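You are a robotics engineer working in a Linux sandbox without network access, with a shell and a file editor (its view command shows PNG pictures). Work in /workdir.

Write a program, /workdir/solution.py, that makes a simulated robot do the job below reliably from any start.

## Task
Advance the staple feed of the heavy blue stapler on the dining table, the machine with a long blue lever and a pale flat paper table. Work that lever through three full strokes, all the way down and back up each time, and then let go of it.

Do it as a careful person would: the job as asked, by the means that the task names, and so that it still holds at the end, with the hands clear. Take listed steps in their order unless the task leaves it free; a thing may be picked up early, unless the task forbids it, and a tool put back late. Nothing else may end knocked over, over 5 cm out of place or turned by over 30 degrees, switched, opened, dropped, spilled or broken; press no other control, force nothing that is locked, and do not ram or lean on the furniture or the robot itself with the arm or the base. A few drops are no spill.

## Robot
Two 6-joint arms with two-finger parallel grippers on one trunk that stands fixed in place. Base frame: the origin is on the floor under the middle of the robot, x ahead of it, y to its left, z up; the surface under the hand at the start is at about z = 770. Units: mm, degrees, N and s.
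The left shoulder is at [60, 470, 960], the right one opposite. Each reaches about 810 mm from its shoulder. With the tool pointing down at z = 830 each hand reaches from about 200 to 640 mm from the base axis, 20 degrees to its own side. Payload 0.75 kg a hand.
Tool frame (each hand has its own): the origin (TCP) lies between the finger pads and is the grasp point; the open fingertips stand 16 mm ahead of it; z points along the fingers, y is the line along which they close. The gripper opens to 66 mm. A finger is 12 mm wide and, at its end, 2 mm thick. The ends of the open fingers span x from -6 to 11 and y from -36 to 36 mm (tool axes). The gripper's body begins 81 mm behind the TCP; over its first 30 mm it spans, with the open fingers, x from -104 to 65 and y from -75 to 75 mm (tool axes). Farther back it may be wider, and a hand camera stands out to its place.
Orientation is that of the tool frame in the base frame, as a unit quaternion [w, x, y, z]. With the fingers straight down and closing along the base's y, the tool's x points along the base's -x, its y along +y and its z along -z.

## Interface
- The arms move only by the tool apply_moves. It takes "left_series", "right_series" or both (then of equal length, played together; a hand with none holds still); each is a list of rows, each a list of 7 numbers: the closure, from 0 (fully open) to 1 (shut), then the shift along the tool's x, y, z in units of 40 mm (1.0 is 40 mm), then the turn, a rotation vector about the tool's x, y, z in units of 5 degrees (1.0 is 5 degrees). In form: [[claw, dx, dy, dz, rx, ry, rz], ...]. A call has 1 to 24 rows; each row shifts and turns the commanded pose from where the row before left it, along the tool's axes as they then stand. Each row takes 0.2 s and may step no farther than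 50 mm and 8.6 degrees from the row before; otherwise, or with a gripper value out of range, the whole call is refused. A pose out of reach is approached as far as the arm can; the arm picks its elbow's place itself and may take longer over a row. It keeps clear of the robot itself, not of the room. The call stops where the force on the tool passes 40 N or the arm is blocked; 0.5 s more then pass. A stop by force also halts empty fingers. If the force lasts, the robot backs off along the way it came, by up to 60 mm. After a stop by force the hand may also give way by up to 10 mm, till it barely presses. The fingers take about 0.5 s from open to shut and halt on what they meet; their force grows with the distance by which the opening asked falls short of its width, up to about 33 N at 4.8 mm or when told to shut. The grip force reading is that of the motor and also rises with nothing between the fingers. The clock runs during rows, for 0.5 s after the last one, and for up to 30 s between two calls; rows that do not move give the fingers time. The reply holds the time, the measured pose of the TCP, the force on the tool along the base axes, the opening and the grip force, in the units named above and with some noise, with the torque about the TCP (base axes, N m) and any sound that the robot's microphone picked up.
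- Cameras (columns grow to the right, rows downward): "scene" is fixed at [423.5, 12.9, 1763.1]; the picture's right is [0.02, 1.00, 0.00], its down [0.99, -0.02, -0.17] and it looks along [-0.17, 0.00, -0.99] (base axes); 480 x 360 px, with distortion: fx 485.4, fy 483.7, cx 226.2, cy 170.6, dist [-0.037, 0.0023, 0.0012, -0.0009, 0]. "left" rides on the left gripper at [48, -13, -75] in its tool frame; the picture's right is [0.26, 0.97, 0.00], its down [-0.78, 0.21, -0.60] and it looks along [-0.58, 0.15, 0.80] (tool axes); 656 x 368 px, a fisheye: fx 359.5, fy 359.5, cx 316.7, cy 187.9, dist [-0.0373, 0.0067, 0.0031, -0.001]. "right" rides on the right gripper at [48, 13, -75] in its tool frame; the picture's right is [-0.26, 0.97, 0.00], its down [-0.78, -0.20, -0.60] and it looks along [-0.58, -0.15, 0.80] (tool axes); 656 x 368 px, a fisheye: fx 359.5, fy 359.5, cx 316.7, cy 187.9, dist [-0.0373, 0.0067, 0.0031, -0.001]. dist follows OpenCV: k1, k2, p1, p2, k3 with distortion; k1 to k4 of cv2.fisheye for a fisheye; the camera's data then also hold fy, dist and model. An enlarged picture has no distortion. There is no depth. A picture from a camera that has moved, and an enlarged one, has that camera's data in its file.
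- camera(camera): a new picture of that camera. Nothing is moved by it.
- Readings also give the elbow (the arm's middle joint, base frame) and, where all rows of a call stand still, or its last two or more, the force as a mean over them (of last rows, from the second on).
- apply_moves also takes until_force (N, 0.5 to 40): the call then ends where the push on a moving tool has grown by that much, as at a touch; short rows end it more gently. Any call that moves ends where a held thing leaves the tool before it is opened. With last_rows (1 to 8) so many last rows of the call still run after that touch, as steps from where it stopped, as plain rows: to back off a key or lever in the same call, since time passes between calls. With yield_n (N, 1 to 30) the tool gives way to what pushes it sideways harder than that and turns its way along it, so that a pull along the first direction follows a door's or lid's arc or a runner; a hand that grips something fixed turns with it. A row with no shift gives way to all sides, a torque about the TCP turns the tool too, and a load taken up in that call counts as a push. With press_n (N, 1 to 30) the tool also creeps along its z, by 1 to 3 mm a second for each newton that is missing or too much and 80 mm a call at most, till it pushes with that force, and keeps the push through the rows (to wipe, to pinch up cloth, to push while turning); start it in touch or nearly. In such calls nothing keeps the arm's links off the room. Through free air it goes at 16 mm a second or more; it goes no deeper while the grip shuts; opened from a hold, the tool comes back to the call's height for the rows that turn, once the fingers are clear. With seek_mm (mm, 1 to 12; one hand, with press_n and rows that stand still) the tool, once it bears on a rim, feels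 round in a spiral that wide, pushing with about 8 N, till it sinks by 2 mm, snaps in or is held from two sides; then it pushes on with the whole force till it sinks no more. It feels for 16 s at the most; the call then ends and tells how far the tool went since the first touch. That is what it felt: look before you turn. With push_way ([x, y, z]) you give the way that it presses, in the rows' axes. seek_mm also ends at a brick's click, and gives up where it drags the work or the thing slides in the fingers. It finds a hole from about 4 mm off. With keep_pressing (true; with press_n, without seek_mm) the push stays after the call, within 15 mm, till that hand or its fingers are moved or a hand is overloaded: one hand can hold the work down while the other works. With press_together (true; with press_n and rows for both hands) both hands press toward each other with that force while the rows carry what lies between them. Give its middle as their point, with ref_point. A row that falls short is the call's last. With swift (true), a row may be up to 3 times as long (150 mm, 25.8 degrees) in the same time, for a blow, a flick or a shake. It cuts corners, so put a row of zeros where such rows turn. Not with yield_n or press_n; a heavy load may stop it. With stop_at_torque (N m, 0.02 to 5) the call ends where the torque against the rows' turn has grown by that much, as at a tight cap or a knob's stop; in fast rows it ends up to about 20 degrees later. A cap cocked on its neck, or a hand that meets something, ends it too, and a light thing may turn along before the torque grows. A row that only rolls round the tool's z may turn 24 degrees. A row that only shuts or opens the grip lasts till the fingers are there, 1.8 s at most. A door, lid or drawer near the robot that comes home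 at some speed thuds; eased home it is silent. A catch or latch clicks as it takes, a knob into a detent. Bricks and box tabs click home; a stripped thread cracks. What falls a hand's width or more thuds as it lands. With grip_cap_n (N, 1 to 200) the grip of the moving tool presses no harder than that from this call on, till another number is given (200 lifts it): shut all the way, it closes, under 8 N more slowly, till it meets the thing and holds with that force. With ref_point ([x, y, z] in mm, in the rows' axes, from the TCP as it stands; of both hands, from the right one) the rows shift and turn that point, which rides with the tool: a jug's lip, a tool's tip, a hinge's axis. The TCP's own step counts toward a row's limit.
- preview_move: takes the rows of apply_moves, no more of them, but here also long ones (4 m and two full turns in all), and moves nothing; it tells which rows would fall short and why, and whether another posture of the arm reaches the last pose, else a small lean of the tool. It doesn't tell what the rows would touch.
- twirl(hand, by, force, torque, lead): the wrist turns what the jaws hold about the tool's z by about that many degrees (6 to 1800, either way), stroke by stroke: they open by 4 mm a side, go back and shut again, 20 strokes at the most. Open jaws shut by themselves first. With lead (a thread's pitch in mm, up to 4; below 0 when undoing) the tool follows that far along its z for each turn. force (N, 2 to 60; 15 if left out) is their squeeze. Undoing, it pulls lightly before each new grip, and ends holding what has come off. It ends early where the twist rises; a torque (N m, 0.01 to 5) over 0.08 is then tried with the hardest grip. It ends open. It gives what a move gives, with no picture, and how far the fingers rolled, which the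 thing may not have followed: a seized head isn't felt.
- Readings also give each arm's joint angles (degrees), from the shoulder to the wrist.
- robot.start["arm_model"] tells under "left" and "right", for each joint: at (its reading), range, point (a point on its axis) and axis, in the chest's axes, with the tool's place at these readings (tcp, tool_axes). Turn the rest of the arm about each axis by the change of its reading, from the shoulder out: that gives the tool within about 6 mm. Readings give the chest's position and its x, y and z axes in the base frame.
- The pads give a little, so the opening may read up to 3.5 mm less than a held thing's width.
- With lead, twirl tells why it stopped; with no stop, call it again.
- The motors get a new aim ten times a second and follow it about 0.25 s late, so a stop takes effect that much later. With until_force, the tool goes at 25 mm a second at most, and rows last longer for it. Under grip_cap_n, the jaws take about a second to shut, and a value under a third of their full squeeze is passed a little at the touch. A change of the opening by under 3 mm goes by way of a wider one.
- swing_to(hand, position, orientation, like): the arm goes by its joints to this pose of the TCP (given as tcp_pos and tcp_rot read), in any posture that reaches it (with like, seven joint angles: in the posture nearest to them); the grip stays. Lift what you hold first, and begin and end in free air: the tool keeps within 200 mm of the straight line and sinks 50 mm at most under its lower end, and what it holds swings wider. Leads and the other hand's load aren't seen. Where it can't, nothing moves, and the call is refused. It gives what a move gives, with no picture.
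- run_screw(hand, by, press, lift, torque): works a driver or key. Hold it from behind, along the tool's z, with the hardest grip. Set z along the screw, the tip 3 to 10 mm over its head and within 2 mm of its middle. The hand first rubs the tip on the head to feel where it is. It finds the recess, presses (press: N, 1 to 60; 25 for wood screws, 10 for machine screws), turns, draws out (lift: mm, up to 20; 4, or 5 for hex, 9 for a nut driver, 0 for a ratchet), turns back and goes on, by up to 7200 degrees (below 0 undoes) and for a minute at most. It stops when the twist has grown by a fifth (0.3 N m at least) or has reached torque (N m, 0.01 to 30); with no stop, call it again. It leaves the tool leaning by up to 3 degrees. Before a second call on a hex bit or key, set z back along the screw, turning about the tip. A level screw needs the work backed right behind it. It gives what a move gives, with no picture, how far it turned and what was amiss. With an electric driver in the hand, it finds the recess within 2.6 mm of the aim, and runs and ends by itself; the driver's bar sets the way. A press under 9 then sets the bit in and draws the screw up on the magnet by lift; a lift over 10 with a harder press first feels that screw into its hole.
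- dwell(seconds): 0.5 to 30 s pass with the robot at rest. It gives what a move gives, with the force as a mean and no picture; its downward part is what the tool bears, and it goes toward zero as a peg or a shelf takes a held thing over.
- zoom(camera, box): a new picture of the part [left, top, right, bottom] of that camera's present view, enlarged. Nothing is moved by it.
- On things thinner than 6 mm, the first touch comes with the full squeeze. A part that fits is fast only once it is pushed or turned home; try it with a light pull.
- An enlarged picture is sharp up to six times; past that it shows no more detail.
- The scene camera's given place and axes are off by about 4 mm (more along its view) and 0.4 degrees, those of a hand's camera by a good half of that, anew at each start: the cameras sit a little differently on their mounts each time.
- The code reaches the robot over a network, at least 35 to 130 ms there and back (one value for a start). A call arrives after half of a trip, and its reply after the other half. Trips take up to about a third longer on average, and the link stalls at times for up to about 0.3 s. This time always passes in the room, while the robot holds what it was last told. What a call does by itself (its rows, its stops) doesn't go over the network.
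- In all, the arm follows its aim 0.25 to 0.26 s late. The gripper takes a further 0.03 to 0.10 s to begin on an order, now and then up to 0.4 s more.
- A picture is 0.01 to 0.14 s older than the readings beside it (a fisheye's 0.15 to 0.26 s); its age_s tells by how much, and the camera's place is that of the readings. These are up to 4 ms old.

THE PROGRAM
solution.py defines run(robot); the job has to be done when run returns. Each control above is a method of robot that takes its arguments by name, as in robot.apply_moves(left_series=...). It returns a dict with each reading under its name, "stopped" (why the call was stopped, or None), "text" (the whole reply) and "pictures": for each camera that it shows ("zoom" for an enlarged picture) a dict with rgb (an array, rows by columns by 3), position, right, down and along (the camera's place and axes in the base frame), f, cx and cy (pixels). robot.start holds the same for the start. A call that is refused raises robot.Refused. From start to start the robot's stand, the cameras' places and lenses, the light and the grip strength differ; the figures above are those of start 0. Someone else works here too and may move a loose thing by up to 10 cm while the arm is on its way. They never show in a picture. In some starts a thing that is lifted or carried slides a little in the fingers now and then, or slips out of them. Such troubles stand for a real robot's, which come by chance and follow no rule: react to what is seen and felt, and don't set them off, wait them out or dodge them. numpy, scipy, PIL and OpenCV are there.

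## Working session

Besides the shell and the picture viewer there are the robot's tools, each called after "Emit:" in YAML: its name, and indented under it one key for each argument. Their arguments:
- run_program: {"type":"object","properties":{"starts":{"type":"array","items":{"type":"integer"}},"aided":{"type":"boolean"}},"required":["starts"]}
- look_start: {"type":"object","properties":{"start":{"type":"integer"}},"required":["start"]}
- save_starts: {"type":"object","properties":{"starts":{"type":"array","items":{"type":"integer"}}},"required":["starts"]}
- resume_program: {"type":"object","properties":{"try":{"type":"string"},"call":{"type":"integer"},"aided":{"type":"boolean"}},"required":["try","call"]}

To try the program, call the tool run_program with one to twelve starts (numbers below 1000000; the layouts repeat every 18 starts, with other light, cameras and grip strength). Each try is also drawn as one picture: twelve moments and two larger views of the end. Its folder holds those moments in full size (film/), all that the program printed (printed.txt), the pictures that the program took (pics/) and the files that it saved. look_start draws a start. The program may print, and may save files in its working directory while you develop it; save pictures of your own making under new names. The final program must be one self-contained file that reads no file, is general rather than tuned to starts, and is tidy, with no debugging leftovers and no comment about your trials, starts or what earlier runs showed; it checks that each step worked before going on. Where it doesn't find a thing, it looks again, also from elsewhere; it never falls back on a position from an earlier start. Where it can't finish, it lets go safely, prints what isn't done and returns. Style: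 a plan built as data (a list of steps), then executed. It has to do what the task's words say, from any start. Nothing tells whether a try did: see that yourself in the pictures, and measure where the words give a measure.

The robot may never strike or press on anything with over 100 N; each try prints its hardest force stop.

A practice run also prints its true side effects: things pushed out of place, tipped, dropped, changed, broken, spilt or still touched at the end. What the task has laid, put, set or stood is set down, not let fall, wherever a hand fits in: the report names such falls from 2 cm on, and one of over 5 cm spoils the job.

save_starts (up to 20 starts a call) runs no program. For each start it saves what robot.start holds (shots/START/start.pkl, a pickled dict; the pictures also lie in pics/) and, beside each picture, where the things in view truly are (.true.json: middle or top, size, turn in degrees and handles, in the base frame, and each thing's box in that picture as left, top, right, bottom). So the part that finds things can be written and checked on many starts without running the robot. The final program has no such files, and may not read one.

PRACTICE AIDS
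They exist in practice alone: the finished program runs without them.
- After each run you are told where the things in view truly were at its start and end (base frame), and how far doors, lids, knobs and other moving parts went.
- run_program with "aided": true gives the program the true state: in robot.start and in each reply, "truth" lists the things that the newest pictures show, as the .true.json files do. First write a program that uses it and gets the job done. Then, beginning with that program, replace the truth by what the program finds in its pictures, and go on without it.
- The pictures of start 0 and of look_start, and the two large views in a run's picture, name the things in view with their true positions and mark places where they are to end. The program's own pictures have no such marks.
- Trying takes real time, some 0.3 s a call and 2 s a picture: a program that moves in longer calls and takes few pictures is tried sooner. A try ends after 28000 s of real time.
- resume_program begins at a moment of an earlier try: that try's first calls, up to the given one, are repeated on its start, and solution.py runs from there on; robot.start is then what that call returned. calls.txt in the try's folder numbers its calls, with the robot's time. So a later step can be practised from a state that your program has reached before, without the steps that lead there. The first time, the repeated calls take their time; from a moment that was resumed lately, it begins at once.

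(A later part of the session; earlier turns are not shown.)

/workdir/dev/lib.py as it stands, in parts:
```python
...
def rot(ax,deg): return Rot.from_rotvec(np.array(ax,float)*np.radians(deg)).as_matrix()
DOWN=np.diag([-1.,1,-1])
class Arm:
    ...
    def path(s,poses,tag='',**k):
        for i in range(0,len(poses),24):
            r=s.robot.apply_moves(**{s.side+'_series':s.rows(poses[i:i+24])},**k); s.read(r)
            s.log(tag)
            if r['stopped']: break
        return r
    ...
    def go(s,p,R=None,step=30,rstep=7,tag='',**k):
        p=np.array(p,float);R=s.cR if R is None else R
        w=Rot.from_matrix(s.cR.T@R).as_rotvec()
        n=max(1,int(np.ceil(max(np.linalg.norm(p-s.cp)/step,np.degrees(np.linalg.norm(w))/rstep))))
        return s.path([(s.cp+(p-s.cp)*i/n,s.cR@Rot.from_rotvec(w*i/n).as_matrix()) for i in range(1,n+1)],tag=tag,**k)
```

View /workdir/runs/003_start7/film.png

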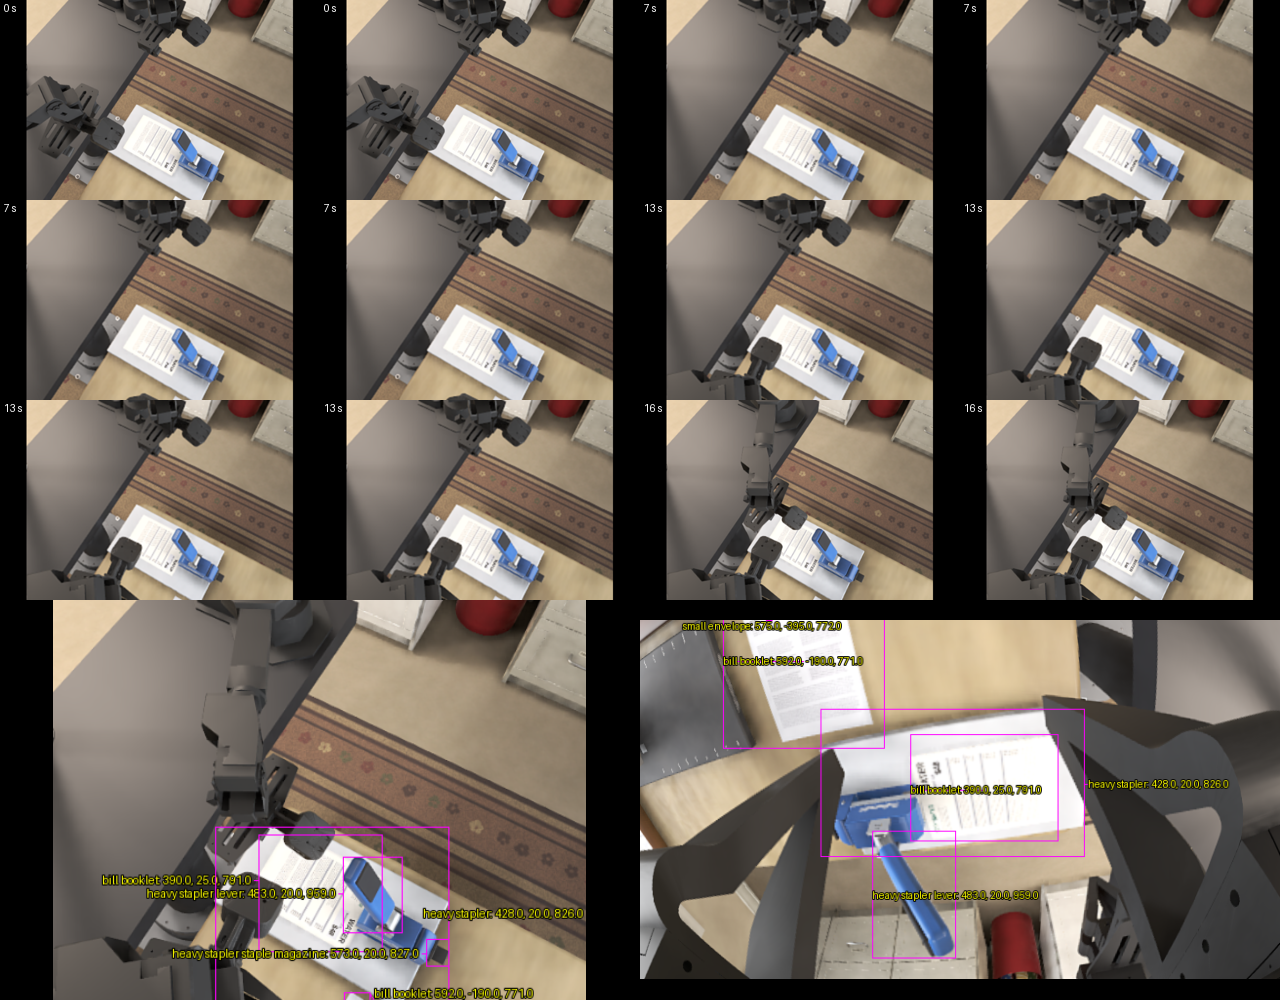

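```bash
cd /workdir/runs/003_start7/pics; python3 -c "
import cv2,numpy as np
n=['004_right','007_right','009_right','016_left','018_left','019_right']
m=[cv2.imread(a+'.png')[::-1,::-1] for a in n]
cv2.imwrite('/workdir/pics/c.png',np.vstack([np.hstack(m[i:i+2]) for i in (0,2,4)]))"
```

```text
(no output)
```

View /workdir/pics/c.png

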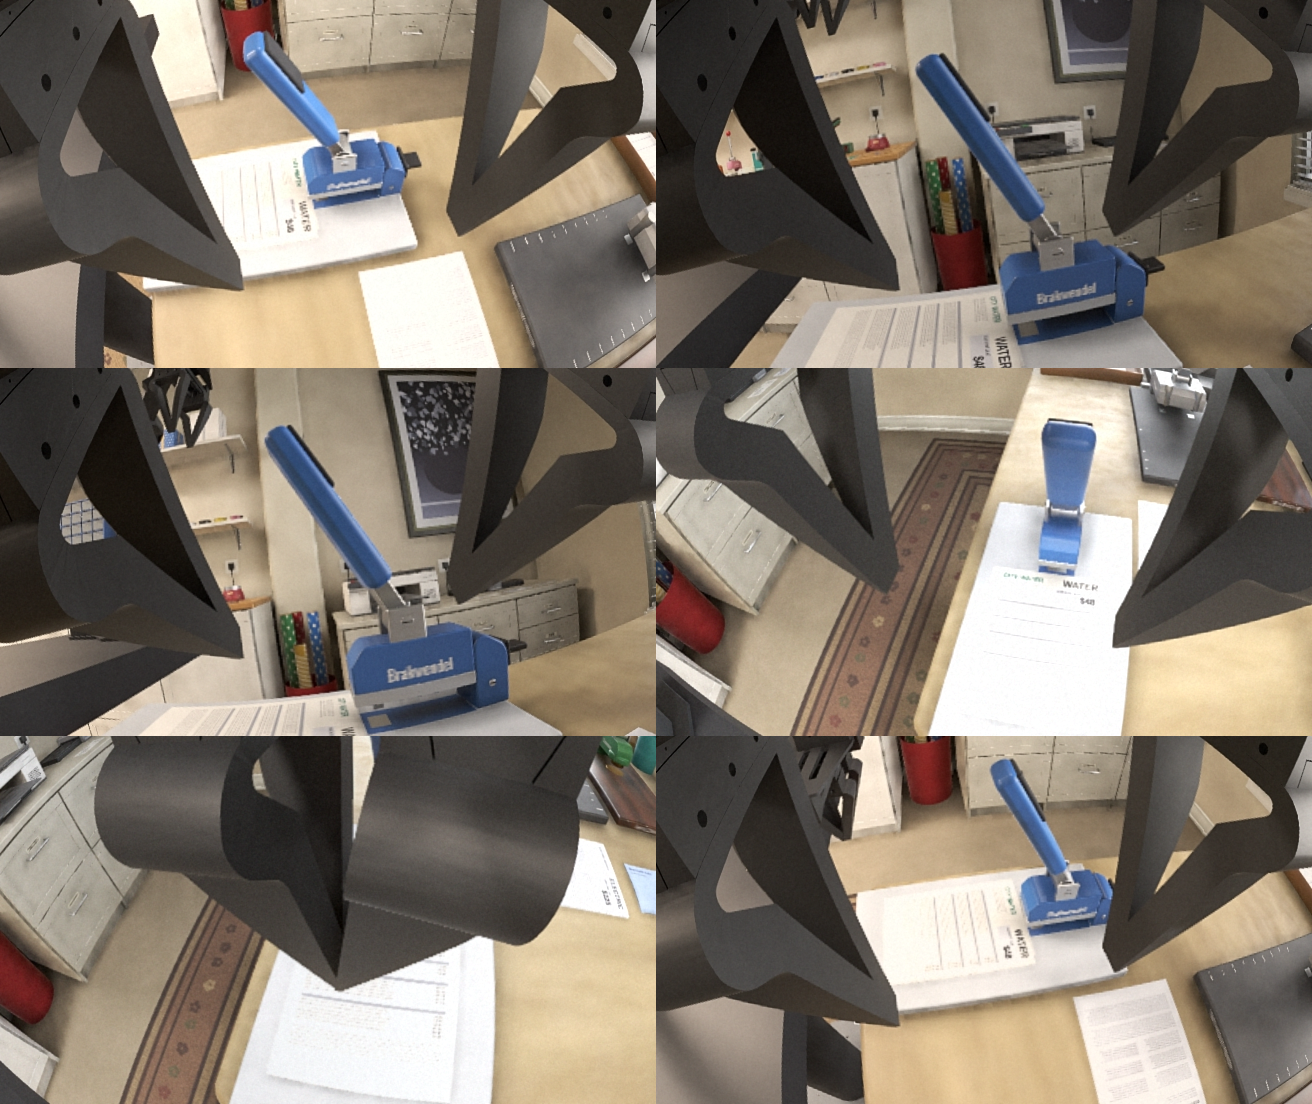

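View /workdir/runs/003_start7/pics/001_zoom.png

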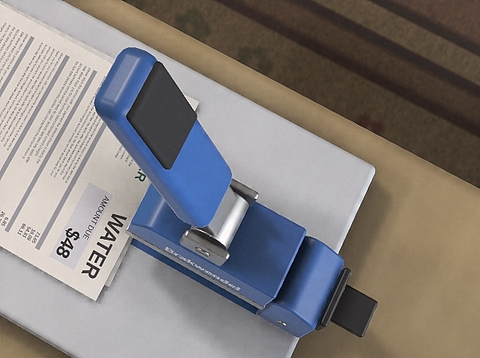

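```bash
cd /workdir; cat > dev/cam.py <<'EOF'
import numpy as np, cv2, json
def load(p):
    c=json.load(open(p+'.json')); c['rgb']=cv2.imread(p+'.png')[...,::-1].copy(); return c
def project(c,P):
    P=np.asarray(P,float); d=P-np.array(c['position'])
    x,y,z=d@np.array(c['right']),d@np.array(c['down']),d@np.array(c['along'])
    m=c.get('model')
    if m=='fisheye':
        r=np.hypot(x,y)+1e-9; t=np.arctan2(r,z); k=c['dist']
        s=t*(1+k[0]*t**2+k[1]*t**4+k[2]*t**6+k[3]*t**8)/r; u,v=x*s,y*s
    else:
        u,v=x/z,y/z
        if m:
            k1,k2,p1,p2,k3=c['dist']; r=u*u+v*v; s=1+k1*r+k2*r*r+k3*r**3
            u,v=u*s+2*p1*u*v+p2*(r+2*u*u),v*s+p1*(r+2*v*v)+2*p2*u*v
    return np.stack([c['f']*u+c['cx'],c.get('fy',c['f'])*v+c['cy']],-1)
def warp(c,G):
    uv=project(c,G).astype(np.float32); return cv2.remap(c['rgb'],uv[...,0],uv[...,1],cv2.INTER_CUBIC)
def grid(im,a,b,s,step=20):
    im=im.copy()
    for i,v in enumerate(a):
        if abs(v/step-round(v/step))<1e-6: im[:,i]=im[:,i]//2+np.array([127,0,0],np.uint8); cv2.putText(im,str(int(round(v))),(i+2,12),0,.4,(255,255,0))
    for i,v in enumerate(b):
        if abs(v/step-round(v/step))<1e-6: im[i]=im[i]//2+np.array([127,0,0],np.uint8); cv2.putText(im,str(int(round(v))),(2,i-2),0,.4,(255,255,0))
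    return im
EOF
python3 -c "
import sys;sys.path.insert(0,'dev')
from cam import *
o=[]
for n in ['007_right','009_right']:
    c=load('runs/003_start7/pics/'+n);print(c['position'])
    a=np.arange(-360,360)/3;b=np.arange(570,-300,-1)/3
    A,B=np.meshgrid(a,b)
    o.append(grid(warp(c,np.stack([526+A,0*A+0,871+B],-1)),a,b,3))
cv2.imwrite('pics/c.png',np.hstack(o)[...,::-1])
c=load('runs/003_start7/pics/001_zoom')
o=[]
t=np.radians(65);u=np.array([-np.cos(t),0,np.sin(t)]);n=np.array([np.sin(t),0,np.cos(t)])
a=np.arange(-200,200)/4;b=np.arange(780,-80,-1)/4
A,B=np.meshgrid(a,b)
o.append(grid(warp(c,np.array([526,20,871])+A[...,None]*[0,1,0]+B[...,None]*u+14*n),a,b,4))
b=np.arange(-340,520)/4
A,B=np.meshgrid(a,b)
for z in (858,790):o.append(grid(warp(c,np.stack([526+B,20+A,z+0*A],-1)),a,b,4))
cv2.imwrite('pics/d.png',np.hstack(o)[...,::-1])
"
```

```text
[466.6, -248.4, 977.9]
[468.9, -248.7, 902.6]
```

View /workdir/pics/c.png

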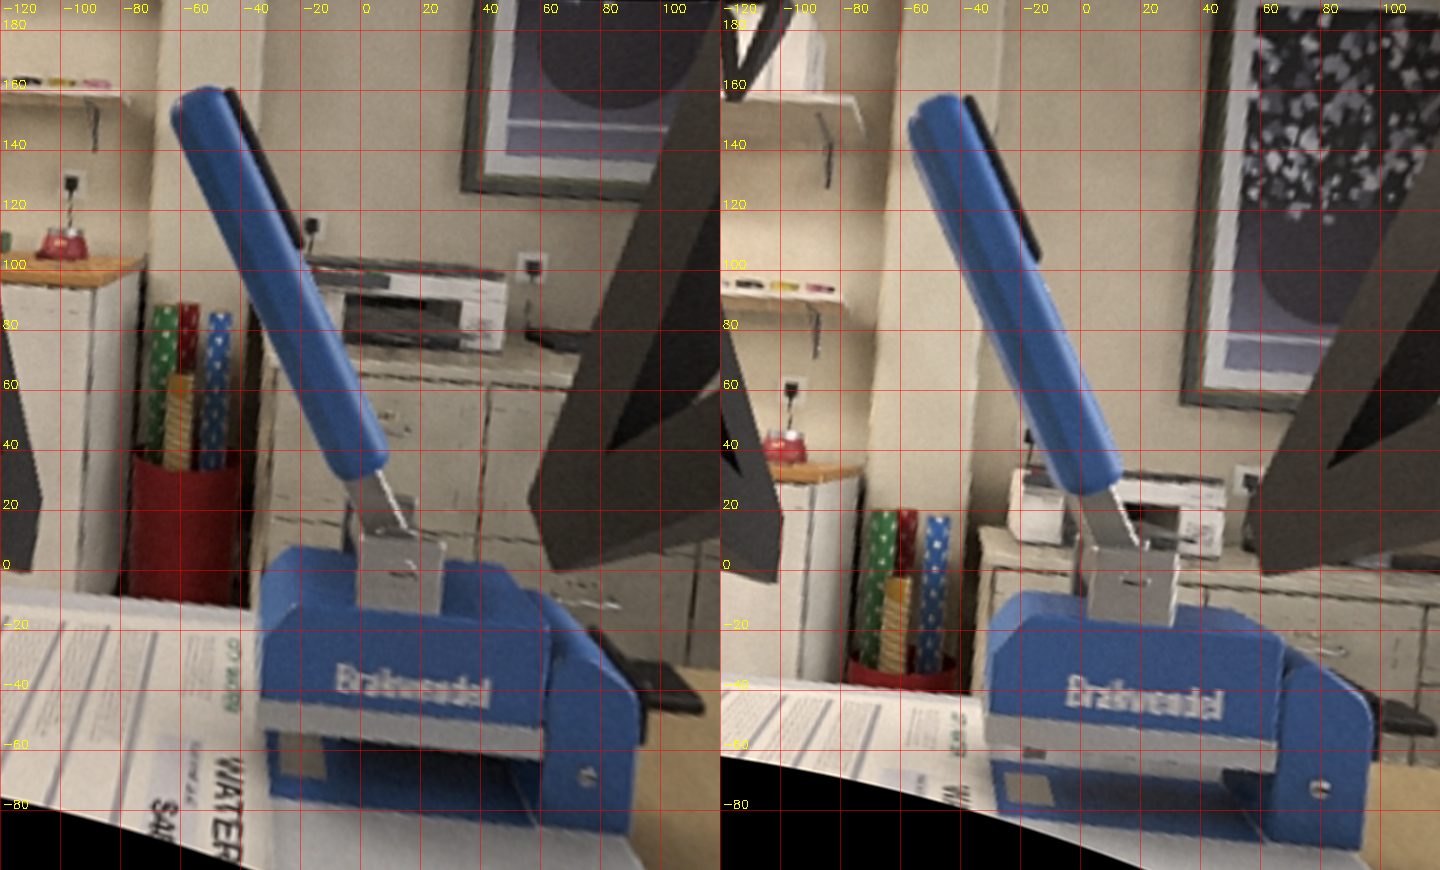

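View /workdir/pics/d.png

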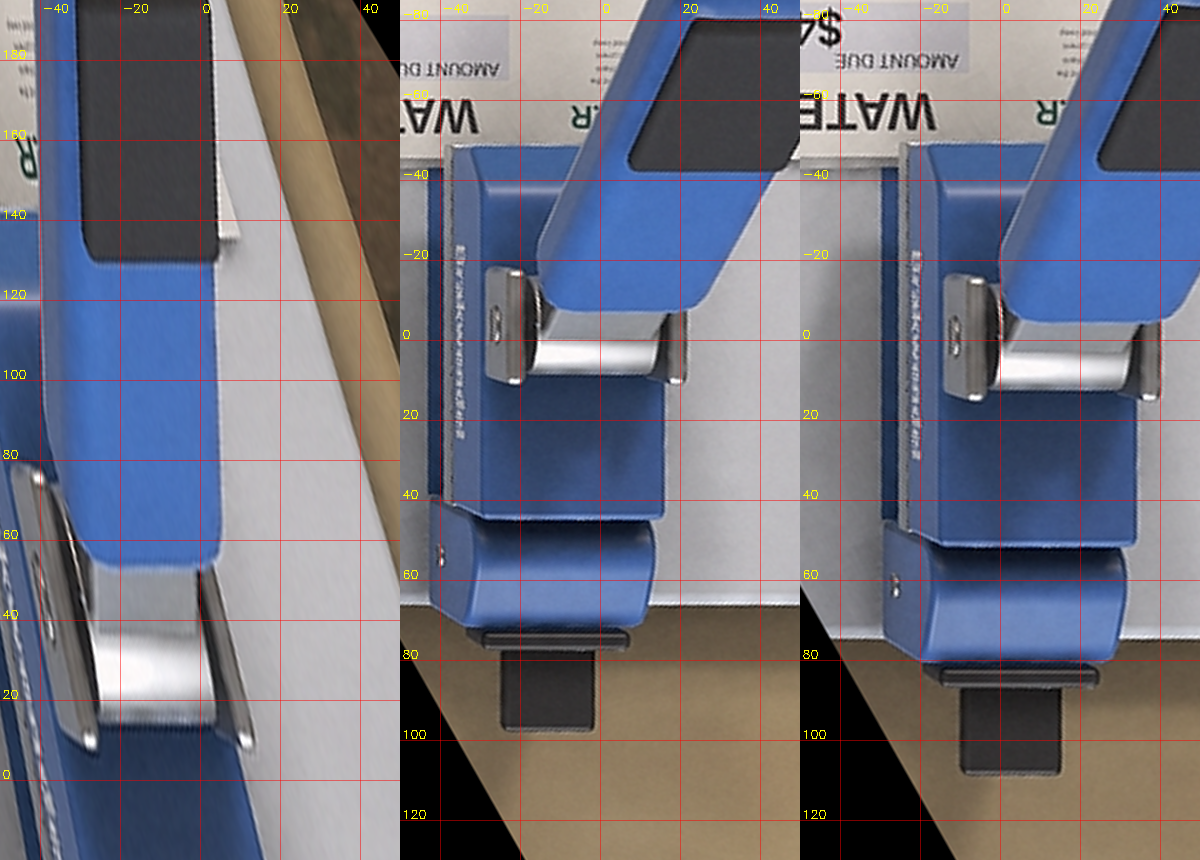

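```bash
cd /workdir; cat > dev/e2.py <<'EOF'
def run(robot):
    L=[t for t in robot.start['truth'] if 'lever' in t['name']][0]
    P=np.array(L['pivot'])
    w=Arm(robot,'right')
    R=rot([0,0,1],90)@DOWN
    w.go(P+[-100,-230,240],R)
    w.go(P+[-60,-200,90],rot([1,0,0],45)@R)
    a=Arm(robot,'left')
    def pose(deg,r=148,off=12.5,tilt=25):
        t=np.radians(62-deg);u=np.array([-np.cos(t),0,np.sin(t)]);n=np.array([np.sin(t),0,np.cos(t)])
        R=rot([0,1,0],tilt)@DOWN
        return P+r*u+off*n-16*R[:,2],R
    p,R=pose(-15)
    a.go(p+[-60,0,90],R)
    robot.camera(camera='left')
    a.go(p+[0,0,50],R)
    robot.camera(camera='left')
    a.go(p,R)
    robot.camera(camera='left')
    a.claw=1
    a.go(p,R)
    robot.camera(camera='left')
    robot.camera(camera='right')
    for d in range(-10,62,4):
        r=a.path([pose(d-2),pose(d)],tag=str(d))
        print([l for l in r['text'].split('\n') if not l.startswith(('left','right','chest','clock'))])
        if r['stopped']: break
        if d==26: robot.camera(camera='right')
    robot.camera(camera='left')
    r=robot.camera(camera='right'); print(r['truth'])
    for d in range(d,-16,-8):
        r=a.path([pose(d-4),pose(d-8)],tag=str(d-8))
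    r=robot.camera(camera='right'); print(r['truth'])
EOF
cat dev/lib.py dev/e2.py > solution.py
```

```text
(no output)
```

Emit:
run_program:
  starts: [7]
  aided: true

```text
start 7: the program ran to its end; ended at 38 s after 43 calls; force stops 1, the hardest at 40 N; side effects: none; picture: runs/004_start7/film.png
truly, at the start (base frame, mm): heavy stapler lever middle [483.0, 20.0, 959.0], turned to -0.0 degrees (shut 0.0, open 50.0); bill booklet middle [390.0, 25.0, 791.0], turned -90.0 degrees; heavy stapler middle [428.0, 20.0, 826.0], turned -90.0 degrees; heavy stapler staple magazine middle [573.0, 20.0, 827.0], slid to 0.0 (shut 0.0, open 85.0)
truly, at the end (base frame, mm): heavy stapler lever middle [483.0, 20.0, 959.0], turned to -0.0 degrees (shut 0.0, open 50.0); bill booklet middle [592.0, -190.0, 771.0], turned 178.0 degrees; heavy stapler staple magazine middle [573.0, 20.0, 827.0], slid to 0.0 (shut 0.0, open 85.0); heavy stapler middle [428.0, 20.0, 826.0], turned -90.0 degrees; bill booklet middle [390.0, 25.0, 791.0], turned -90.0 degrees; small envelope middle [575.0, -395.0, 772.0], turned -92.0 degrees
truly, parts that move: heavy stapler lever turns from 0 (shut) to 50 (open) degrees: -0 at the start, -0 to -0 on the way, -0 at the end; heavy stapler staple magazine slides from 0 (shut) to 85 (open) mm: 0 at the start, 0 to 0 on the way, 0 at the end
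w': 0.0, 'shut_open': [0.0, 85.0]}, {'name': 'small envelope', 'centre': [575.0, -395.0, 772.0], 'size': [165.0, 92.0, 4.0], 'yaw': -92.0, 'tilt': 0, 'foot_top_z': [770.0, 774.0]}]
50 left t 28.9 cmd [390.6  20.  928.5] err [-95.3 102.    9.3] rerr [ -0.4 -17.    0.1] f [-3.6  6.8 -7.6] w 0.0 None [-0.0] []
42 left t 29.9 cmd [398.   20.  947.9] err [-102.8  101.6    4.8] rerr [  0.2 -16.4  -0. ] f [-0.5  0.  -9.5] w 0.0 None [-0.0] []
34 left t 30.9 cmd [408.  20. 966.] err [-109.4  100.9    7.1] rerr [  0.2 -16.4  -0.2] f [-0.8  0.6 -9.7] w 0.0 None [-0.0] []
26 left t 31.8 cmd [420.4  20.  982.6] err [-114.7  100.5   12.3] rerr [ -0.1 -16.6   0.1] f [-3.2  2.7 -8.7] w 0.0 None [-0.0] []
18 left t 32.8 cmd [435.   20.  997.3] err [-120.   101.3   22.5] rerr [ -0.9 -17.2   0.3] f [-9.6  9.7 -8.5] w 0.0 None [-0.0] []
10 left t 33.9 cmd [ 451.5   20.  1009.8] err [-125.2  103.3   33.8] rerr [ -1.5 -17.7   0.3] f [-14.7  15.4  -9.6] w 0.0 None [-0.0] []
2 left t 34.8 cmd [ 469.6   20.  1019.9] err [-128.8  103.8   38. ] rerr [ -1.6 -17.7   0.2] f [-15.6  16.   -9.7] w 0.0 None [-0.0] []
-6 left t 35.8 cmd [ 488.9   20.  1027.4] err [-132.5  104.5   43.4] rerr [ -1.5 -17.7   0.3] f [-17.4  17.1 -12.2] w 0.0 None [-0.0] []
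-14 left t 36.8 cmd [ 509.1   20.  1032.1] err [-133.6  103.2   49.4] rerr [ -1.3 -17.7   0.3] f [-19.6  20.3 -13.8] w 0.0 None [-0.0] []
-22 left t 37.7 cmd [ 529.7   20.  1034. ] err [-136.1  103.    57.8] rerr [ -1.3 -17.7   0.4] f [-22.9  20.5 -16.4] w 0.0 None [-0.0] []
[{'name': 'heavy stapler lever', 'centre': [483.0, 20.0, 959.0], 'handles': [[456.0, 20.0, 1003.0]], 'moves': 'turns', 'axis': [0.0, -1.0, 0.0], 'pivot': [526.0, 20.0, 871.0], 'now': -0.0, 'shut_open': [0.0, 50.0]}, {'name': 'bill booklet', 'centre': [592.0, -190.0, 771.0], 'size': [140.0, 190.0, 3.0], 'yaw': 178.0, 'tilt': 0, 'foot_top_z': [770.0, 773.0]}, {'name': 'heavy stapler staple magazine', 'centre': [573.0, 20.0, 827.0], 'handles': [[622.0, 20.0, 829.0]], 'moves': 'slides', 'axis': [1.0, 0.0, 0.0], 'now': 0.0, 'shut_open': [0.0, 85.0]}, {'name': 'heavy stapler', 'centre': [428.0, 20.0, 826.0], 'size': [200.0, 355.0, 112.0], 'yaw': -90.0, 'tilt': 0, 'foot_top_z': [770.0, 882.0]}, {'name': 'bill booklet', 'centre': [390.0, 25.0, 791.0], 'size': [140.0, 190.0, 3.0], 'yaw': -90.0, 'tilt': 0, 'foot_top_z': [790.0, 793.0]}, {'name': 'small envelope', 'centre': [575.0, -395.0, 772.0], 'size': [165.0, 92.0, 4.0], 'yaw': -92.0, 'tilt': 0, 'foot_top_z': [770.0, 774.0]}]
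```

```bash
cd /workdir/runs/004_start7; head -12 printed.txt | cut -c1-400; ls pics
```

```text
 right t 3.2 cmd [ 426. -210. 1111.] err [-1.9  0.7  1. ] rerr [ 0.6 -0.1 -0.4] f [-18.4 -11.8 -13.5] w 66.0 None [-0.0] []
 right t 5.2 cmd [ 466. -180.  961.] err [-0.6  1.9  5.1] rerr [ 0.2 -0.5  0.7] f [2.5 0.7 5.5] w 66.0 None [-0.0] []
 left t 6.4 cmd [ 451.6   20.  1122.5] err [-96.5 104.7   9.2] rerr [ -0.2 -17.   -0.2] f [-21.3  21.1 -20.8] w 66.0 None [-0.0] []
 left t 7.5 cmd [ 511.6   20.  1082.5] err [-144.3  101.1   36.8] rerr [ -0.4 -16.7   0.2] f [ 14.1 -14.7   9.9] w 66.0 stopped in row 2 (left hand): the force on the tool passed its limit at 40 N (the readings are from after the stop); the commanded pose is now the measured one [-0.0] []
 left t 8.5 cmd [ 511.6   20.  1032.5] err [-130.2   97.1   36.3] rerr [ -0.  -16.4  -0.1] f [ 24.9 -25.2  13.1] w 66.0 None [-0.0] []
 left t 9.8 cmd [ 511.6   20.  1032.5] err [-130.3   97.6   36.4] rerr [ -0.1 -16.3   0. ] f [ 6.  -6.9 -0.9] w 0.0 None [-0.0] []
-10 left t 10.9 cmd [ 498.9   20.  1030.1] err [-127.3   99.2   33. ] rerr [ -0.  -16.2  -0.1] f [ 22.9 -21.8  11.5] w 0.0 None [-0.0] []
['stops so far: 1, the hardest at 40 N']
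-6 left t 12.1 cmd [ 488.9   20.  1027.4] err [-126.4   99.    31. ] rerr [ -0.  -16.2  -0.1] f [ 20.5 -21.7  11.4] w 0.0 None [-0.0] []
['stops so far: 1, the hardest at 40 N']
-2 left t 13.0 cmd [ 479.1   20.  1024. ] err [-124.8  100.    28.1] rerr [ -0.1 -16.2  -0.1] f [ 19.9 -19.8  10.3] w 0.0 None [-0.0] []
['stops so far: 1, the hardest at 40 N']
000_left.json
000_left.png
000_right.json
000_right.png
000_scene.json
000_scene.png
005_left.json
005_left.png
007_left.json
007_left.png
009_left.json
009_left.png
011_left.json
011_left.png
012_right.json
012_right.png
025_right.json
025_right.png
036_left.json
036_left.png
037_right.json
037_right.png
049_right.json
049_right.png
```

View /workdir/runs/004_start7/film.png

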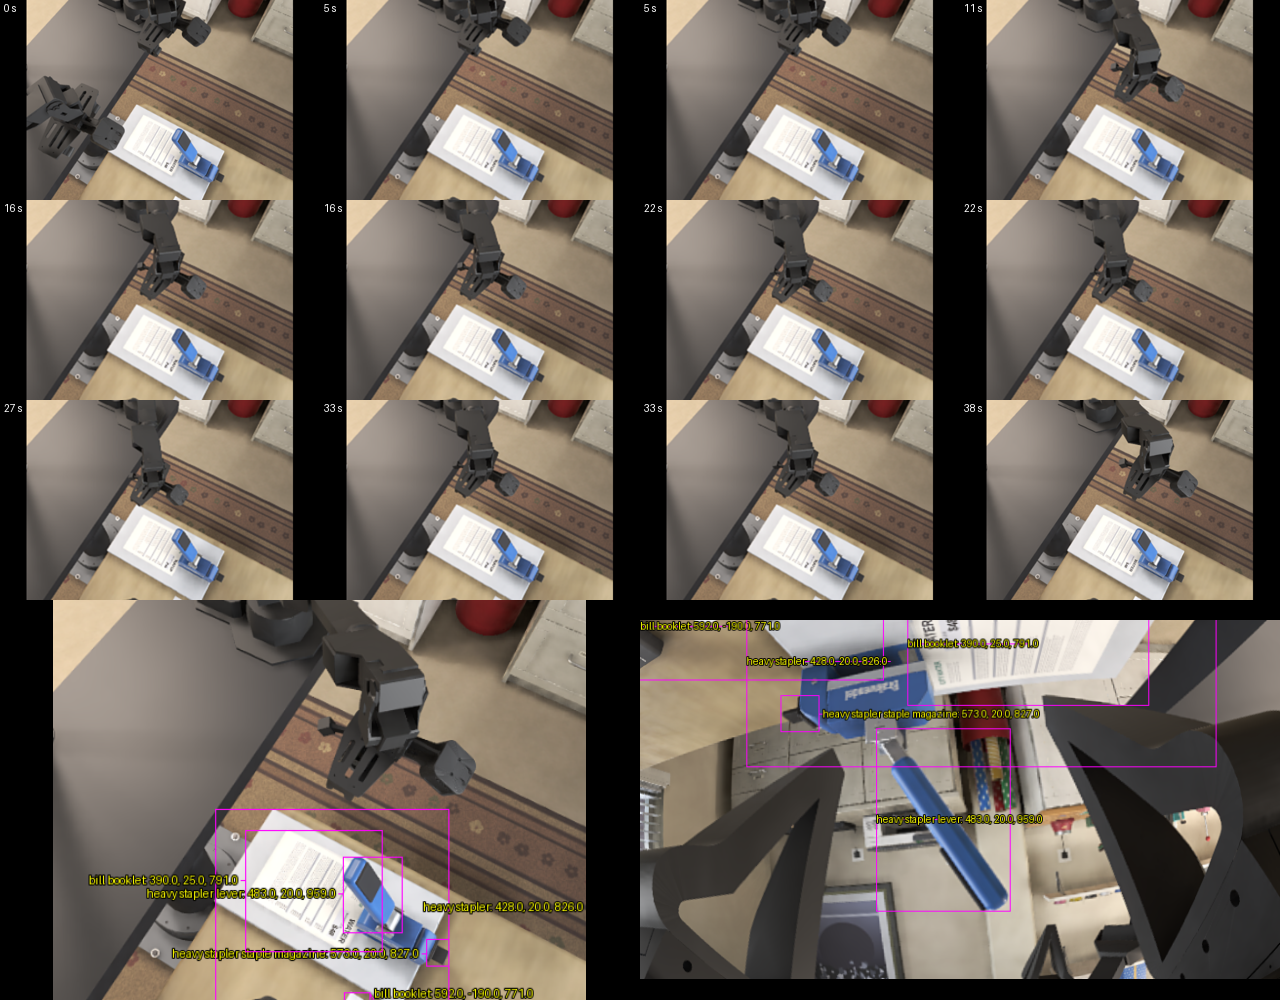

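```bash
cd /workdir; cat > dev/kin.py <<'EOF'
import pickle,numpy as np
from scipy.spatial.transform import Rotation as Rot
from scipy.optimize import least_squares
from lib import *
M=pickle.load(open('/workdir/shots/0/start.pkl','rb'))['arm_model']
def fk(side,q):
    m=M[side];R=np.eye(3);t=np.zeros(3);pts=[];axs=[]
    for j in range(7):
        p=np.array(m['point'][j]);a=np.array(m['axis'][j])
        pts.append(R@p+t+[0,0,960]);axs.append(R@a)
        r=rot(a,q[j]-m['at'][j]); t=t+R@(p-r@p);R=R@r
    return R@np.array(m['tcp'])+t+[0,0,960],R@np.array(m['tool_axes']).T,np.array(pts),np.array(axs)
def ik(side,p,R,q0):
    def f(x):
        a,b,_,_=fk(side,np.insert(x,2,0));return np.r_[a-p,200*Rot.from_matrix(b@R.T).as_rotvec()]
    s=least_squares(f,np.delete(q0,2));return np.insert(s.x,2,0),np.linalg.norm(s.fun)
def jac(side,q):
    p,R,pts,axs=fk(side,q)
    return np.array([np.r_[np.cross(axs[j],(p-pts[j])/1000),axs[j]] for j in (0,1,3,4,5,6)]).T
EOF
cat > dev/k1.py <<'EOF'
from kin import *
print(ik('left',np.array([451.6,20,1122]),rot([0,1,0],25)@DOWN,M['left']['at']))
for side,s in(('left',1),('right',-1)):
  for P in ([476,20,871],[526,20,871],[526,-30,871]):
    for sx in (1,-1):
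        q=np.array(M[side]['at']);p0,R0,_,_=fk(side,q)
        def pose(d):
            t=np.radians(62-d);u=np.array([-np.cos(t),0,np.sin(t)]);z=np.array([0,-s,0.]);x=sx*u
            return P+150*u,np.c_[x,np.cross(z,x),z]
        p,R=pose(0);p=p+[0,100*s,0];w=Rot.from_matrix(R0.T@R).as_rotvec()
        for k in np.linspace(0,1,12): q,e=ik(side,p0+(p-p0)*k,R0@Rot.from_rotvec(w*k).as_matrix(),q)
        print(side,P,sx,'pre',q,round(e))
        for d in (0,25,50):
            q,e=ik(side,*pose(d),q);J=jac(side,q);t=np.radians(62-d)
            print('    ',d,q,round(e),'tau/10N',J.T@np.r_[10*np.sin(t),0,10*np.cos(t),0,0,0],'N/Nm',np.linalg.norm(np.linalg.inv(J.T)[:3],axis=0))
EOF
cd dev; python3 k1.py
```

```text
(array([ 41.9,  48.2,   0. ,  11.2,  24.5, 117.3,  57.5]), np.float64(103.96008838494038))
left [476, 20, 871] 1 pre [ 23.5  21.7   0.  113.7 107.2  73.8  14.1] 0
     0 [ 35.9  28.6   0.  101.1 114.8  63.2  16.3] 0 tau/10N [-4.  -2.2 -3.   1.7 -0.6 -0. ] N/Nm [2.3 3.3 4.7 2.4 2.2 3.5]
     25 [ 40.2  29.1   0.  111.6 123.2  65.9 -21. ] 0 tau/10N [-2.7 -4.1 -3.6  1.7  0.7 -0. ] N/Nm [2.6 3.3 4.3 2.7 2.3 3.3]
     50 [ 42.9  36.3   0.  115.4 129.3  71.2 -56.5] 0 tau/10N [-0.9 -5.  -3.1  1.   1.7 -0. ] N/Nm [2.7 3.4 4.2 2.8 2.4 2.9]
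left [476, 20, 871] -1 pre [  23.5   21.6    0.   113.7  107.2   73.7 -165.8] 0
     0 [  35.9   28.6    0.   101.1  114.8   63.1 -163.7] 0 tau/10N [-4.  -2.2 -3.   1.7 -0.6  0. ] N/Nm [2.3 3.3 4.7 2.4 2.2 3.5]
     25 [  40.2   29.     0.   111.6  123.2   65.8 -201. ] 0 tau/10N [-2.7 -4.1 -3.6  1.7  0.7  0. ] N/Nm [2.6 3.3 4.3 2.7 2.3 3.3]
     50 [  42.9   36.3    0.   115.4  129.4   71.2 -236.6] 0 tau/10N [-0.9 -5.  -3.1  1.   1.7  0. ] N/Nm [2.7 3.4 4.2 2.8 2.4 2.9]
left [526, 20, 871] 1 pre [ 20.8  28.1   0.  102.  103.8  74.3  19.9] 0
     0 [ 32.3  34.8   0.   89.4 109.6  63.8  23.1] 0 tau/10N [-4.  -2.4 -2.9  1.6 -0.8 -0. ] N/Nm [2.1 3.3 5.2 2.2 2.  3.6]
     25 [ 35.9  34.    0.  101.5 117.3  65.8 -14.5] 0 tau/10N [-2.7 -4.3 -3.7  1.8  0.5 -0. ] N/Nm [2.3 3.3 4.7 2.4 2.1 3.3]
     50 [ 38.1  40.1   0.  106.1 123.   69.9 -50.2] 0 tau/10N [-0.9 -5.3 -3.2  1.2  1.5 -0. ] N/Nm [2.5 3.3 4.5 2.5 2.2 3.1]
left [526, 20, 871] -1 pre [  20.8   28.     0.   102.   103.7   74.2 -160. ] 0
     0 [  32.3   34.8    0.    89.4  109.6   63.7 -156.9] 0 tau/10N [-4.  -2.4 -2.9  1.6 -0.8  0. ] N/Nm [2.1 3.3 5.2 2.2 2.  3.6]
     25 [  35.9   34.     0.   101.6  117.3   65.7 -194.5] 0 tau/10N [-2.7 -4.3 -3.7  1.8  0.5  0. ] N/Nm [2.3 3.3 4.7 2.4 2.1 3.4]
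     50 [  38.1   40.     0.   106.1  123.1   69.9 -230.2] 0 tau/10N [-0.9 -5.3 -3.2  1.2  1.5  0. ] N/Nm [2.5 3.3 4.5 2.5 2.2 3.1]
left [526, -30, 871] 1 pre [ 26.9  31.    0.   96.5 107.2  69.1  21.2] 0
     0 [ 37.2  39.5   0.   80.5 110.8  58.5  26. ] 0 tau/10N [-4.4 -2.6 -2.8  1.5 -0.9 -0. ] N/Nm [2.  3.5 5.8 2.5 2.1 4. ]
     25 [ 40.9  38.3   0.   92.9 119.7  60.5 -12.2] 0 tau/10N [-3.  -4.7 -3.7  1.7  0.4 -0. ] N/Nm [2.2 3.3 5.  2.5 2.2 3.5]
     50 [ 43.2  43.7   0.   97.5 126.2  64.6 -47.6] 0 tau/10N [-1.  -5.7 -3.5  1.2  1.5 -0. ] N/Nm [2.3 3.3 4.8 2.5 2.3 3.1]
left [526, -30, 871] -1 pre [  26.9   31.     0.    96.5  107.1   69.  -158.8] 0
     0 [  37.2   39.5    0.    80.5  110.8   58.4 -153.9] 0 tau/10N [-4.4 -2.6 -2.8  1.5 -0.9  0. ] N/Nm [2.  3.5 5.8 2.5 2.1 4. ]
     25 [  41.    38.2    0.    92.9  119.7   60.4 -192.2] 0 tau/10N [-3.  -4.7 -3.7  1.7  0.4  0. ] N/Nm [2.2 3.3 5.  2.5 2.2 3.5]
     50 [  43.3   43.6    0.    97.5  126.3   64.5 -227.7] 0 tau/10N [-1.  -5.7 -3.5  1.2  1.5  0. ] N/Nm [2.3 3.3 4.8 2.5 2.3 3.1]
right [476, 20, 871] 1 pre [ 28.8  24.1   0.  109.4 110.7  69.5  14.7] 0
     0 [ 40.   32.2   0.   94.3 116.6  58.9  17.9] 0 tau/10N [-4.3 -2.4 -2.9  1.6 -0.6 -0. ] N/Nm [2.2 3.3 5.  2.6 2.2 3.6]
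     25 [ 44.4  32.4   0.  104.8 125.7  61.7 -19.6] 0 tau/10N [-2.9 -4.4 -3.7  1.7  0.7 -0. ] N/Nm [2.4 3.3 4.5 2.7 2.4 3.3]
     50 [ 47.1  39.    0.  108.5 132.2  66.9 -54.7] 0 tau/10N [-1.  -5.4 -3.4  1.1  1.6 -0. ] N/Nm [2.5 3.3 4.4 2.7 2.5 2.9]
right [476, 20, 871] -1 pre [  28.8   24.     0.   109.4  110.7   69.4 -165.2] 0
     0 [  40.    32.2    0.    94.3  116.5   58.8 -162.1] 0 tau/10N [-4.3 -2.4 -2.9  1.6 -0.6  0. ] N/Nm [2.2 3.3 5.  2.6 2.2 3.6]
     25 [  44.4   32.4    0.   104.9  125.7   61.6 -199.6] 0 tau/10N [-2.9 -4.4 -3.7  1.7  0.7  0. ] N/Nm [2.4 3.3 4.5 2.7 2.4 3.3]
     50 [  47.2   39.     0.   108.6  132.4   66.8 -234.7] 0 tau/10N [-1.  -5.4 -3.4  1.1  1.6  0. ] N/Nm [2.5 3.3 4.4 2.7 2.5 2.9]
right [526, 20, 871] 1 pre [ 25.7  30.4   0.   97.7 106.5  70.1  20.9] 0
     0 [ 36.3  38.5   0.   82.4 110.7  59.6  25.3] 0 tau/10N [-4.3 -2.5 -2.9  1.6 -0.9 -0. ] N/Nm [2.  3.5 5.7 2.4 2.1 3.9]
     25 [ 40.   37.3   0.   94.8 119.3  61.6 -12.7] 0 tau/10N [-2.9 -4.6 -3.7  1.7  0.4 -0. ] N/Nm [2.2 3.3 5.  2.5 2.2 3.4]
     50 [ 42.3  42.9   0.   99.3 125.6  65.7 -48.2] 0 tau/10N [-1.  -5.6 -3.5  1.2  1.5 -0. ] N/Nm [2.3 3.3 4.7 2.5 2.3 3.1]
right [526, 20, 871] -1 pre [  25.7   30.3    0.    97.8  106.5   70.  -159.1] 0
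     0 [  36.3   38.5    0.    82.5  110.6   59.5 -154.7] 0 tau/10N [-4.3 -2.5 -2.9  1.6 -0.9  0. ] N/Nm [2.  3.5 5.7 2.4 2.1 3.9]
     25 [  40.    37.3    0.    94.8  119.4   61.5 -192.8] 0 tau/10N [-2.9 -4.6 -3.7  1.7  0.4  0. ] N/Nm [2.2 3.3 5.  2.5 2.2 3.5]
     50 [  42.3   42.9    0.    99.4  125.7   65.6 -228.2] 0 tau/10N [-1.  -5.6 -3.5  1.2  1.5  0. ] N/Nm [2.3 3.3 4.7 2.5 2.3 3.1]
right [526, -30, 871] 1 pre [ 19.5  27.6   0.  102.9 103.   75.3  19.8] 0
     0 [ 31.3  34.    0.   91.  109.2  64.9  22.6] 0 tau/10N [-3.9 -2.3 -2.9  1.7 -0.8 -0. ] N/Nm [2.2 3.3 5.1 2.1 2.  3.6]
     25 [ 34.7  33.3   0.  103.  116.6  66.9 -14.9] 0 tau/10N [-2.6 -4.3 -3.6  1.8  0.5 -0. ] N/Nm [2.4 3.3 4.6 2.4 2.1 3.3]
     50 [ 36.9  39.4   0.  107.6 122.2  70.9 -50.6] 0 tau/10N [-0.9 -5.2 -3.2  1.2  1.5 -0. ] N/Nm [2.5 3.3 4.4 2.5 2.1 3.1]
right [526, -30, 871] -1 pre [  19.5   27.5    0.   103.   102.9   75.2 -160.2] 0
     0 [  31.3   34.     0.    91.   109.2   64.8 -157.3] 0 tau/10N [-3.9 -2.3 -2.9  1.7 -0.8  0. ] N/Nm [2.2 3.3 5.1 2.1 2.  3.6]
     25 [  34.8   33.2    0.   103.1  116.7   66.8 -194.9] 0 tau/10N [-2.6 -4.3 -3.6  1.8  0.5  0. ] N/Nm [2.4 3.3 4.6 2.4 2.1 3.3]
     50 [  37.    39.4    0.   107.7  122.3   70.9 -230.7] 0 tau/10N [-0.9 -5.2 -3.2  1.2  1.5  0. ] N/Nm [2.5 3.3 4.4 2.5 2.1 3.1]
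```

```bash
cd /workdir; cat > dev/e2.py <<'EOF'
def extra(r): 
    e=[l for l in r['text'].split('\n') if not l.startswith(('left','right','chest','clock'))]
    if e: print('    ',e)
def run(robot):
    L=[t for t in robot.start['truth'] if 'lever' in t['name']][0]
    P=np.array(L['pivot'])
    w=Arm(robot,'right')
    R=rot([0,0,1],90)@DOWN
    w.go(P+[-120,-230,220],rot([1,0,0],30)@R)
    w.go(P+[-60,-200,70],rot([1,0,0],45)@R)
    a=Arm(robot,'left')
    def pose(deg,r=150,back=0):
        t=np.radians(62-deg);u=np.array([-np.cos(t),0,np.sin(t)]);z=np.array([0,-1.,0])
        return P+r*u-back*z,np.c_[u,np.cross(z,u),z]
    a.go(*pose(0,back=160))
    robot.camera(camera='left')
    a.go(*pose(0,back=80))
    robot.camera(camera='left')
    a.go(*pose(0),step=15)
    robot.camera(camera='left')
    robot.camera(camera='right')
    a.claw=1
    a.go(*pose(0))
    robot.camera(camera='left')
    robot.camera(camera='right')
    for d in range(4,66,4):
        r=a.path([pose(d-2),pose(d)],tag=str(d)); extra(r)
        if r['stopped']: a.cp,a.cR=a.p,a.R; break
        if d==28: robot.camera(camera='right')
    robot.camera(camera='left')
    robot.camera(camera='scene')
    r=robot.camera(camera='right')
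    for d in range(52,-4,-4):
        r=a.go(*pose(d),step=6,tag=str(d)); extra(r)
        if r['stopped']: a.cp,a.cR=a.p,a.R
    r=robot.camera(camera='right')
    a.claw=0
    a.go(*pose(0))
    a.go(*pose(0,back=120))
EOF
cat dev/lib.py dev/e2.py > solution.py
```

```text
(no output)
```

Emit:
run_program:
  starts: [7]
  aided: true

```text
start 7: the program ran to its end; ended at 47 s after 49 calls; force stops 0; side effects: none; picture: runs/005_start7/film.png
truly, at the start (base frame, mm): heavy stapler lever middle [483.0, 20.0, 959.0], turned to -0.0 degrees (shut 0.0, open 50.0); bill booklet middle [390.0, 25.0, 791.0], turned -90.0 degrees; heavy stapler middle [428.0, 20.0, 826.0], turned -90.0 degrees; heavy stapler staple magazine middle [573.0, 20.0, 827.0], slid to 0.0 (shut 0.0, open 85.0)
truly, at the end (base frame, mm): heavy stapler lever middle [483.0, 20.0, 959.0], turned to -0.0 degrees (shut 0.0, open 50.0); bill booklet middle [592.0, -190.0, 771.0], turned 178.0 degrees; heavy stapler middle [427.0, 20.0, 826.0], turned -90.0 degrees; bill booklet middle [390.0, 25.0, 791.0], turned -90.0 degrees; heavy stapler staple magazine middle [573.0, 20.0, 827.0], slid to 0.0 (shut 0.0, open 85.0); small envelope middle [575.0, -395.0, 772.0], turned -92.0 degrees; note card middle [580.0, -565.0, 771.0], turned -88.0 degrees
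truly, parts that move: heavy stapler lever turns from 0 (shut) to 50 (open) degrees: -0 at the start, -0 to 50 on the way, -0 at the end; heavy stapler staple magazine slides from 0 (shut) to 85 (open) mm: 0 at the start, 0 to 0 on the way, 0 at the end; heavy stapler plunger slides from -1 (shut) to 14 (open) mm: 7.6 at the start, 1 to 14 on the way, 1 at the end
] f [ 8.1 -3.  15.1] w 25.9 None [42.0] []
52 left t 26.5 cmd [378.3  20.  897. ] err [16.3  2.3 25.6] rerr [-2.7  2.7  1.9] f [ 9.2 -2.4 15.7] w 26.2 None [45.0] []
56 left t 27.4 cmd [376.8  20.  886.7] err [15.7  2.1 27.3] rerr [-2.8  2.2  1.9] f [ 3.6  4.7 17.6] w 26.6 None [48.2] []
     ['heard: thud']
60 left t 28.4 cmd [376.1  20.  876.2] err [15.6  2.1 32.9] rerr [-3.2  2.7  2. ] f [ 3.   3.5 21.2] w 27.1 None [50.0] []
64 left t 29.4 cmd [376.1  20.  865.8] err [16.7  1.8 43.1] rerr [-4.   2.7  2.1] f [-3.5  7.8 30.5] w 28.6 None [50.0] []
52 left t 31.4 cmd [378.3  20.  897. ] err [17.9  2.2 26.7] rerr [-3.4 -0.3  2.4] f [10.6 -3.1 10.8] w 27.4 None [44.4] []
48 left t 32.5 cmd [380.5  20.  907.3] err [16.6  2.5 21.1] rerr [-3.   0.4  2.2] f [3.2 0.  9.1] w 26.4 None [42.7] []
44 left t 33.5 cmd [383.3  20.  917.4] err [15.4  2.6 16.8] rerr [-2.6  0.6  2.5] f [ 4.5 -2.8  8. ] w 25.9 None [40.5] []
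40 left t 34.4 cmd [386.9  20.  927.2] err [14.5  2.9 14.1] rerr [-2.3  0.9  2.3] f [ 3.5 -1.4  5.6] w 25.4 None [37.7] []
36 left t 35.5 cmd [391.2  20.  936.8] err [13.1  3.1 11.8] rerr [-1.9  1.   2.1] f [ 7.8 -4.4  3.1] w 25.2 None [34.9] []
32 left t 36.6 cmd [396.1  20.  946. ] err [12.3  3.  10.3] rerr [-1.9  1.   2. ] f [ 5.6 -3.4  3.3] w 25.0 None [31.7] []
28 left t 37.5 cmd [401.6  20.  954.9] err [11.   3.3  8.3] rerr [-1.6  1.1  2. ] f [ 3.3 -0.8  2.7] w 24.7 None [28.8] []
24 left t 38.6 cmd [407.8  20.  963.3] err [9.7 3.5 7. ] rerr [-1.6  0.8  1.6] f [ 1.5 -1.7  3.3] w 24.5 None [25.7] []
20 left t 39.6 cmd [414.5  20.  971.4] err [8.3 3.5 5.7] rerr [-1.6  0.5  1.7] f [ 1.8 -1.9  1.9] w 24.5 None [22.6] []
16 left t 40.5 cmd [421.8  20.  978.9] err [7.4 3.7 5.6] rerr [-1.6  0.4  1.6] f [ 1.2 -0.2  2.9] w 24.7 None [19.0] []
12 left t 41.5 cmd [429.6  20.  985.9] err [7.7 3.8 7. ] rerr [-1.4  0.7  1.3] f [-3.7  5.1  4.4] w 24.7 None [14.9] []
8 left t 42.6 cmd [437.8  20.  992.4] err [6.9 4.  7.3] rerr [-1.   0.3  1.3] f [-6.1  3.9  3.4] w 24.7 None [11.2] []
4 left t 43.6 cmd [446.5  20.  998.2] err [5.4 4.5 7.5] rerr [-0.9 -0.   1.3] f [-8.9  5.5  3.4] w 24.7 None [7.7] []
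0 left t 44.5 cmd [ 455.6   20.  1003.4] err [5.9 4.5 8.4] rerr [-0.9 -0.1  1.1] f [-11.7   8.2   4.1] w 24.7 None [3.7] []
 left t 45.6 cmd [ 455.6   20.  1003.4] err [1.1 1.3 4.7] rerr [-0.2  0.1  0.2] f [-4.2  2.2  4.1] w 66.0 None [-0.0] []
 left t 46.9 cmd [ 455.6  140.  1003.4] err [  1.8   0.4 -13.3] rerr [0.2 1.8 0.2] f [15.8 -6.9 -6.7] w 66.0 None [-0.0] []
```

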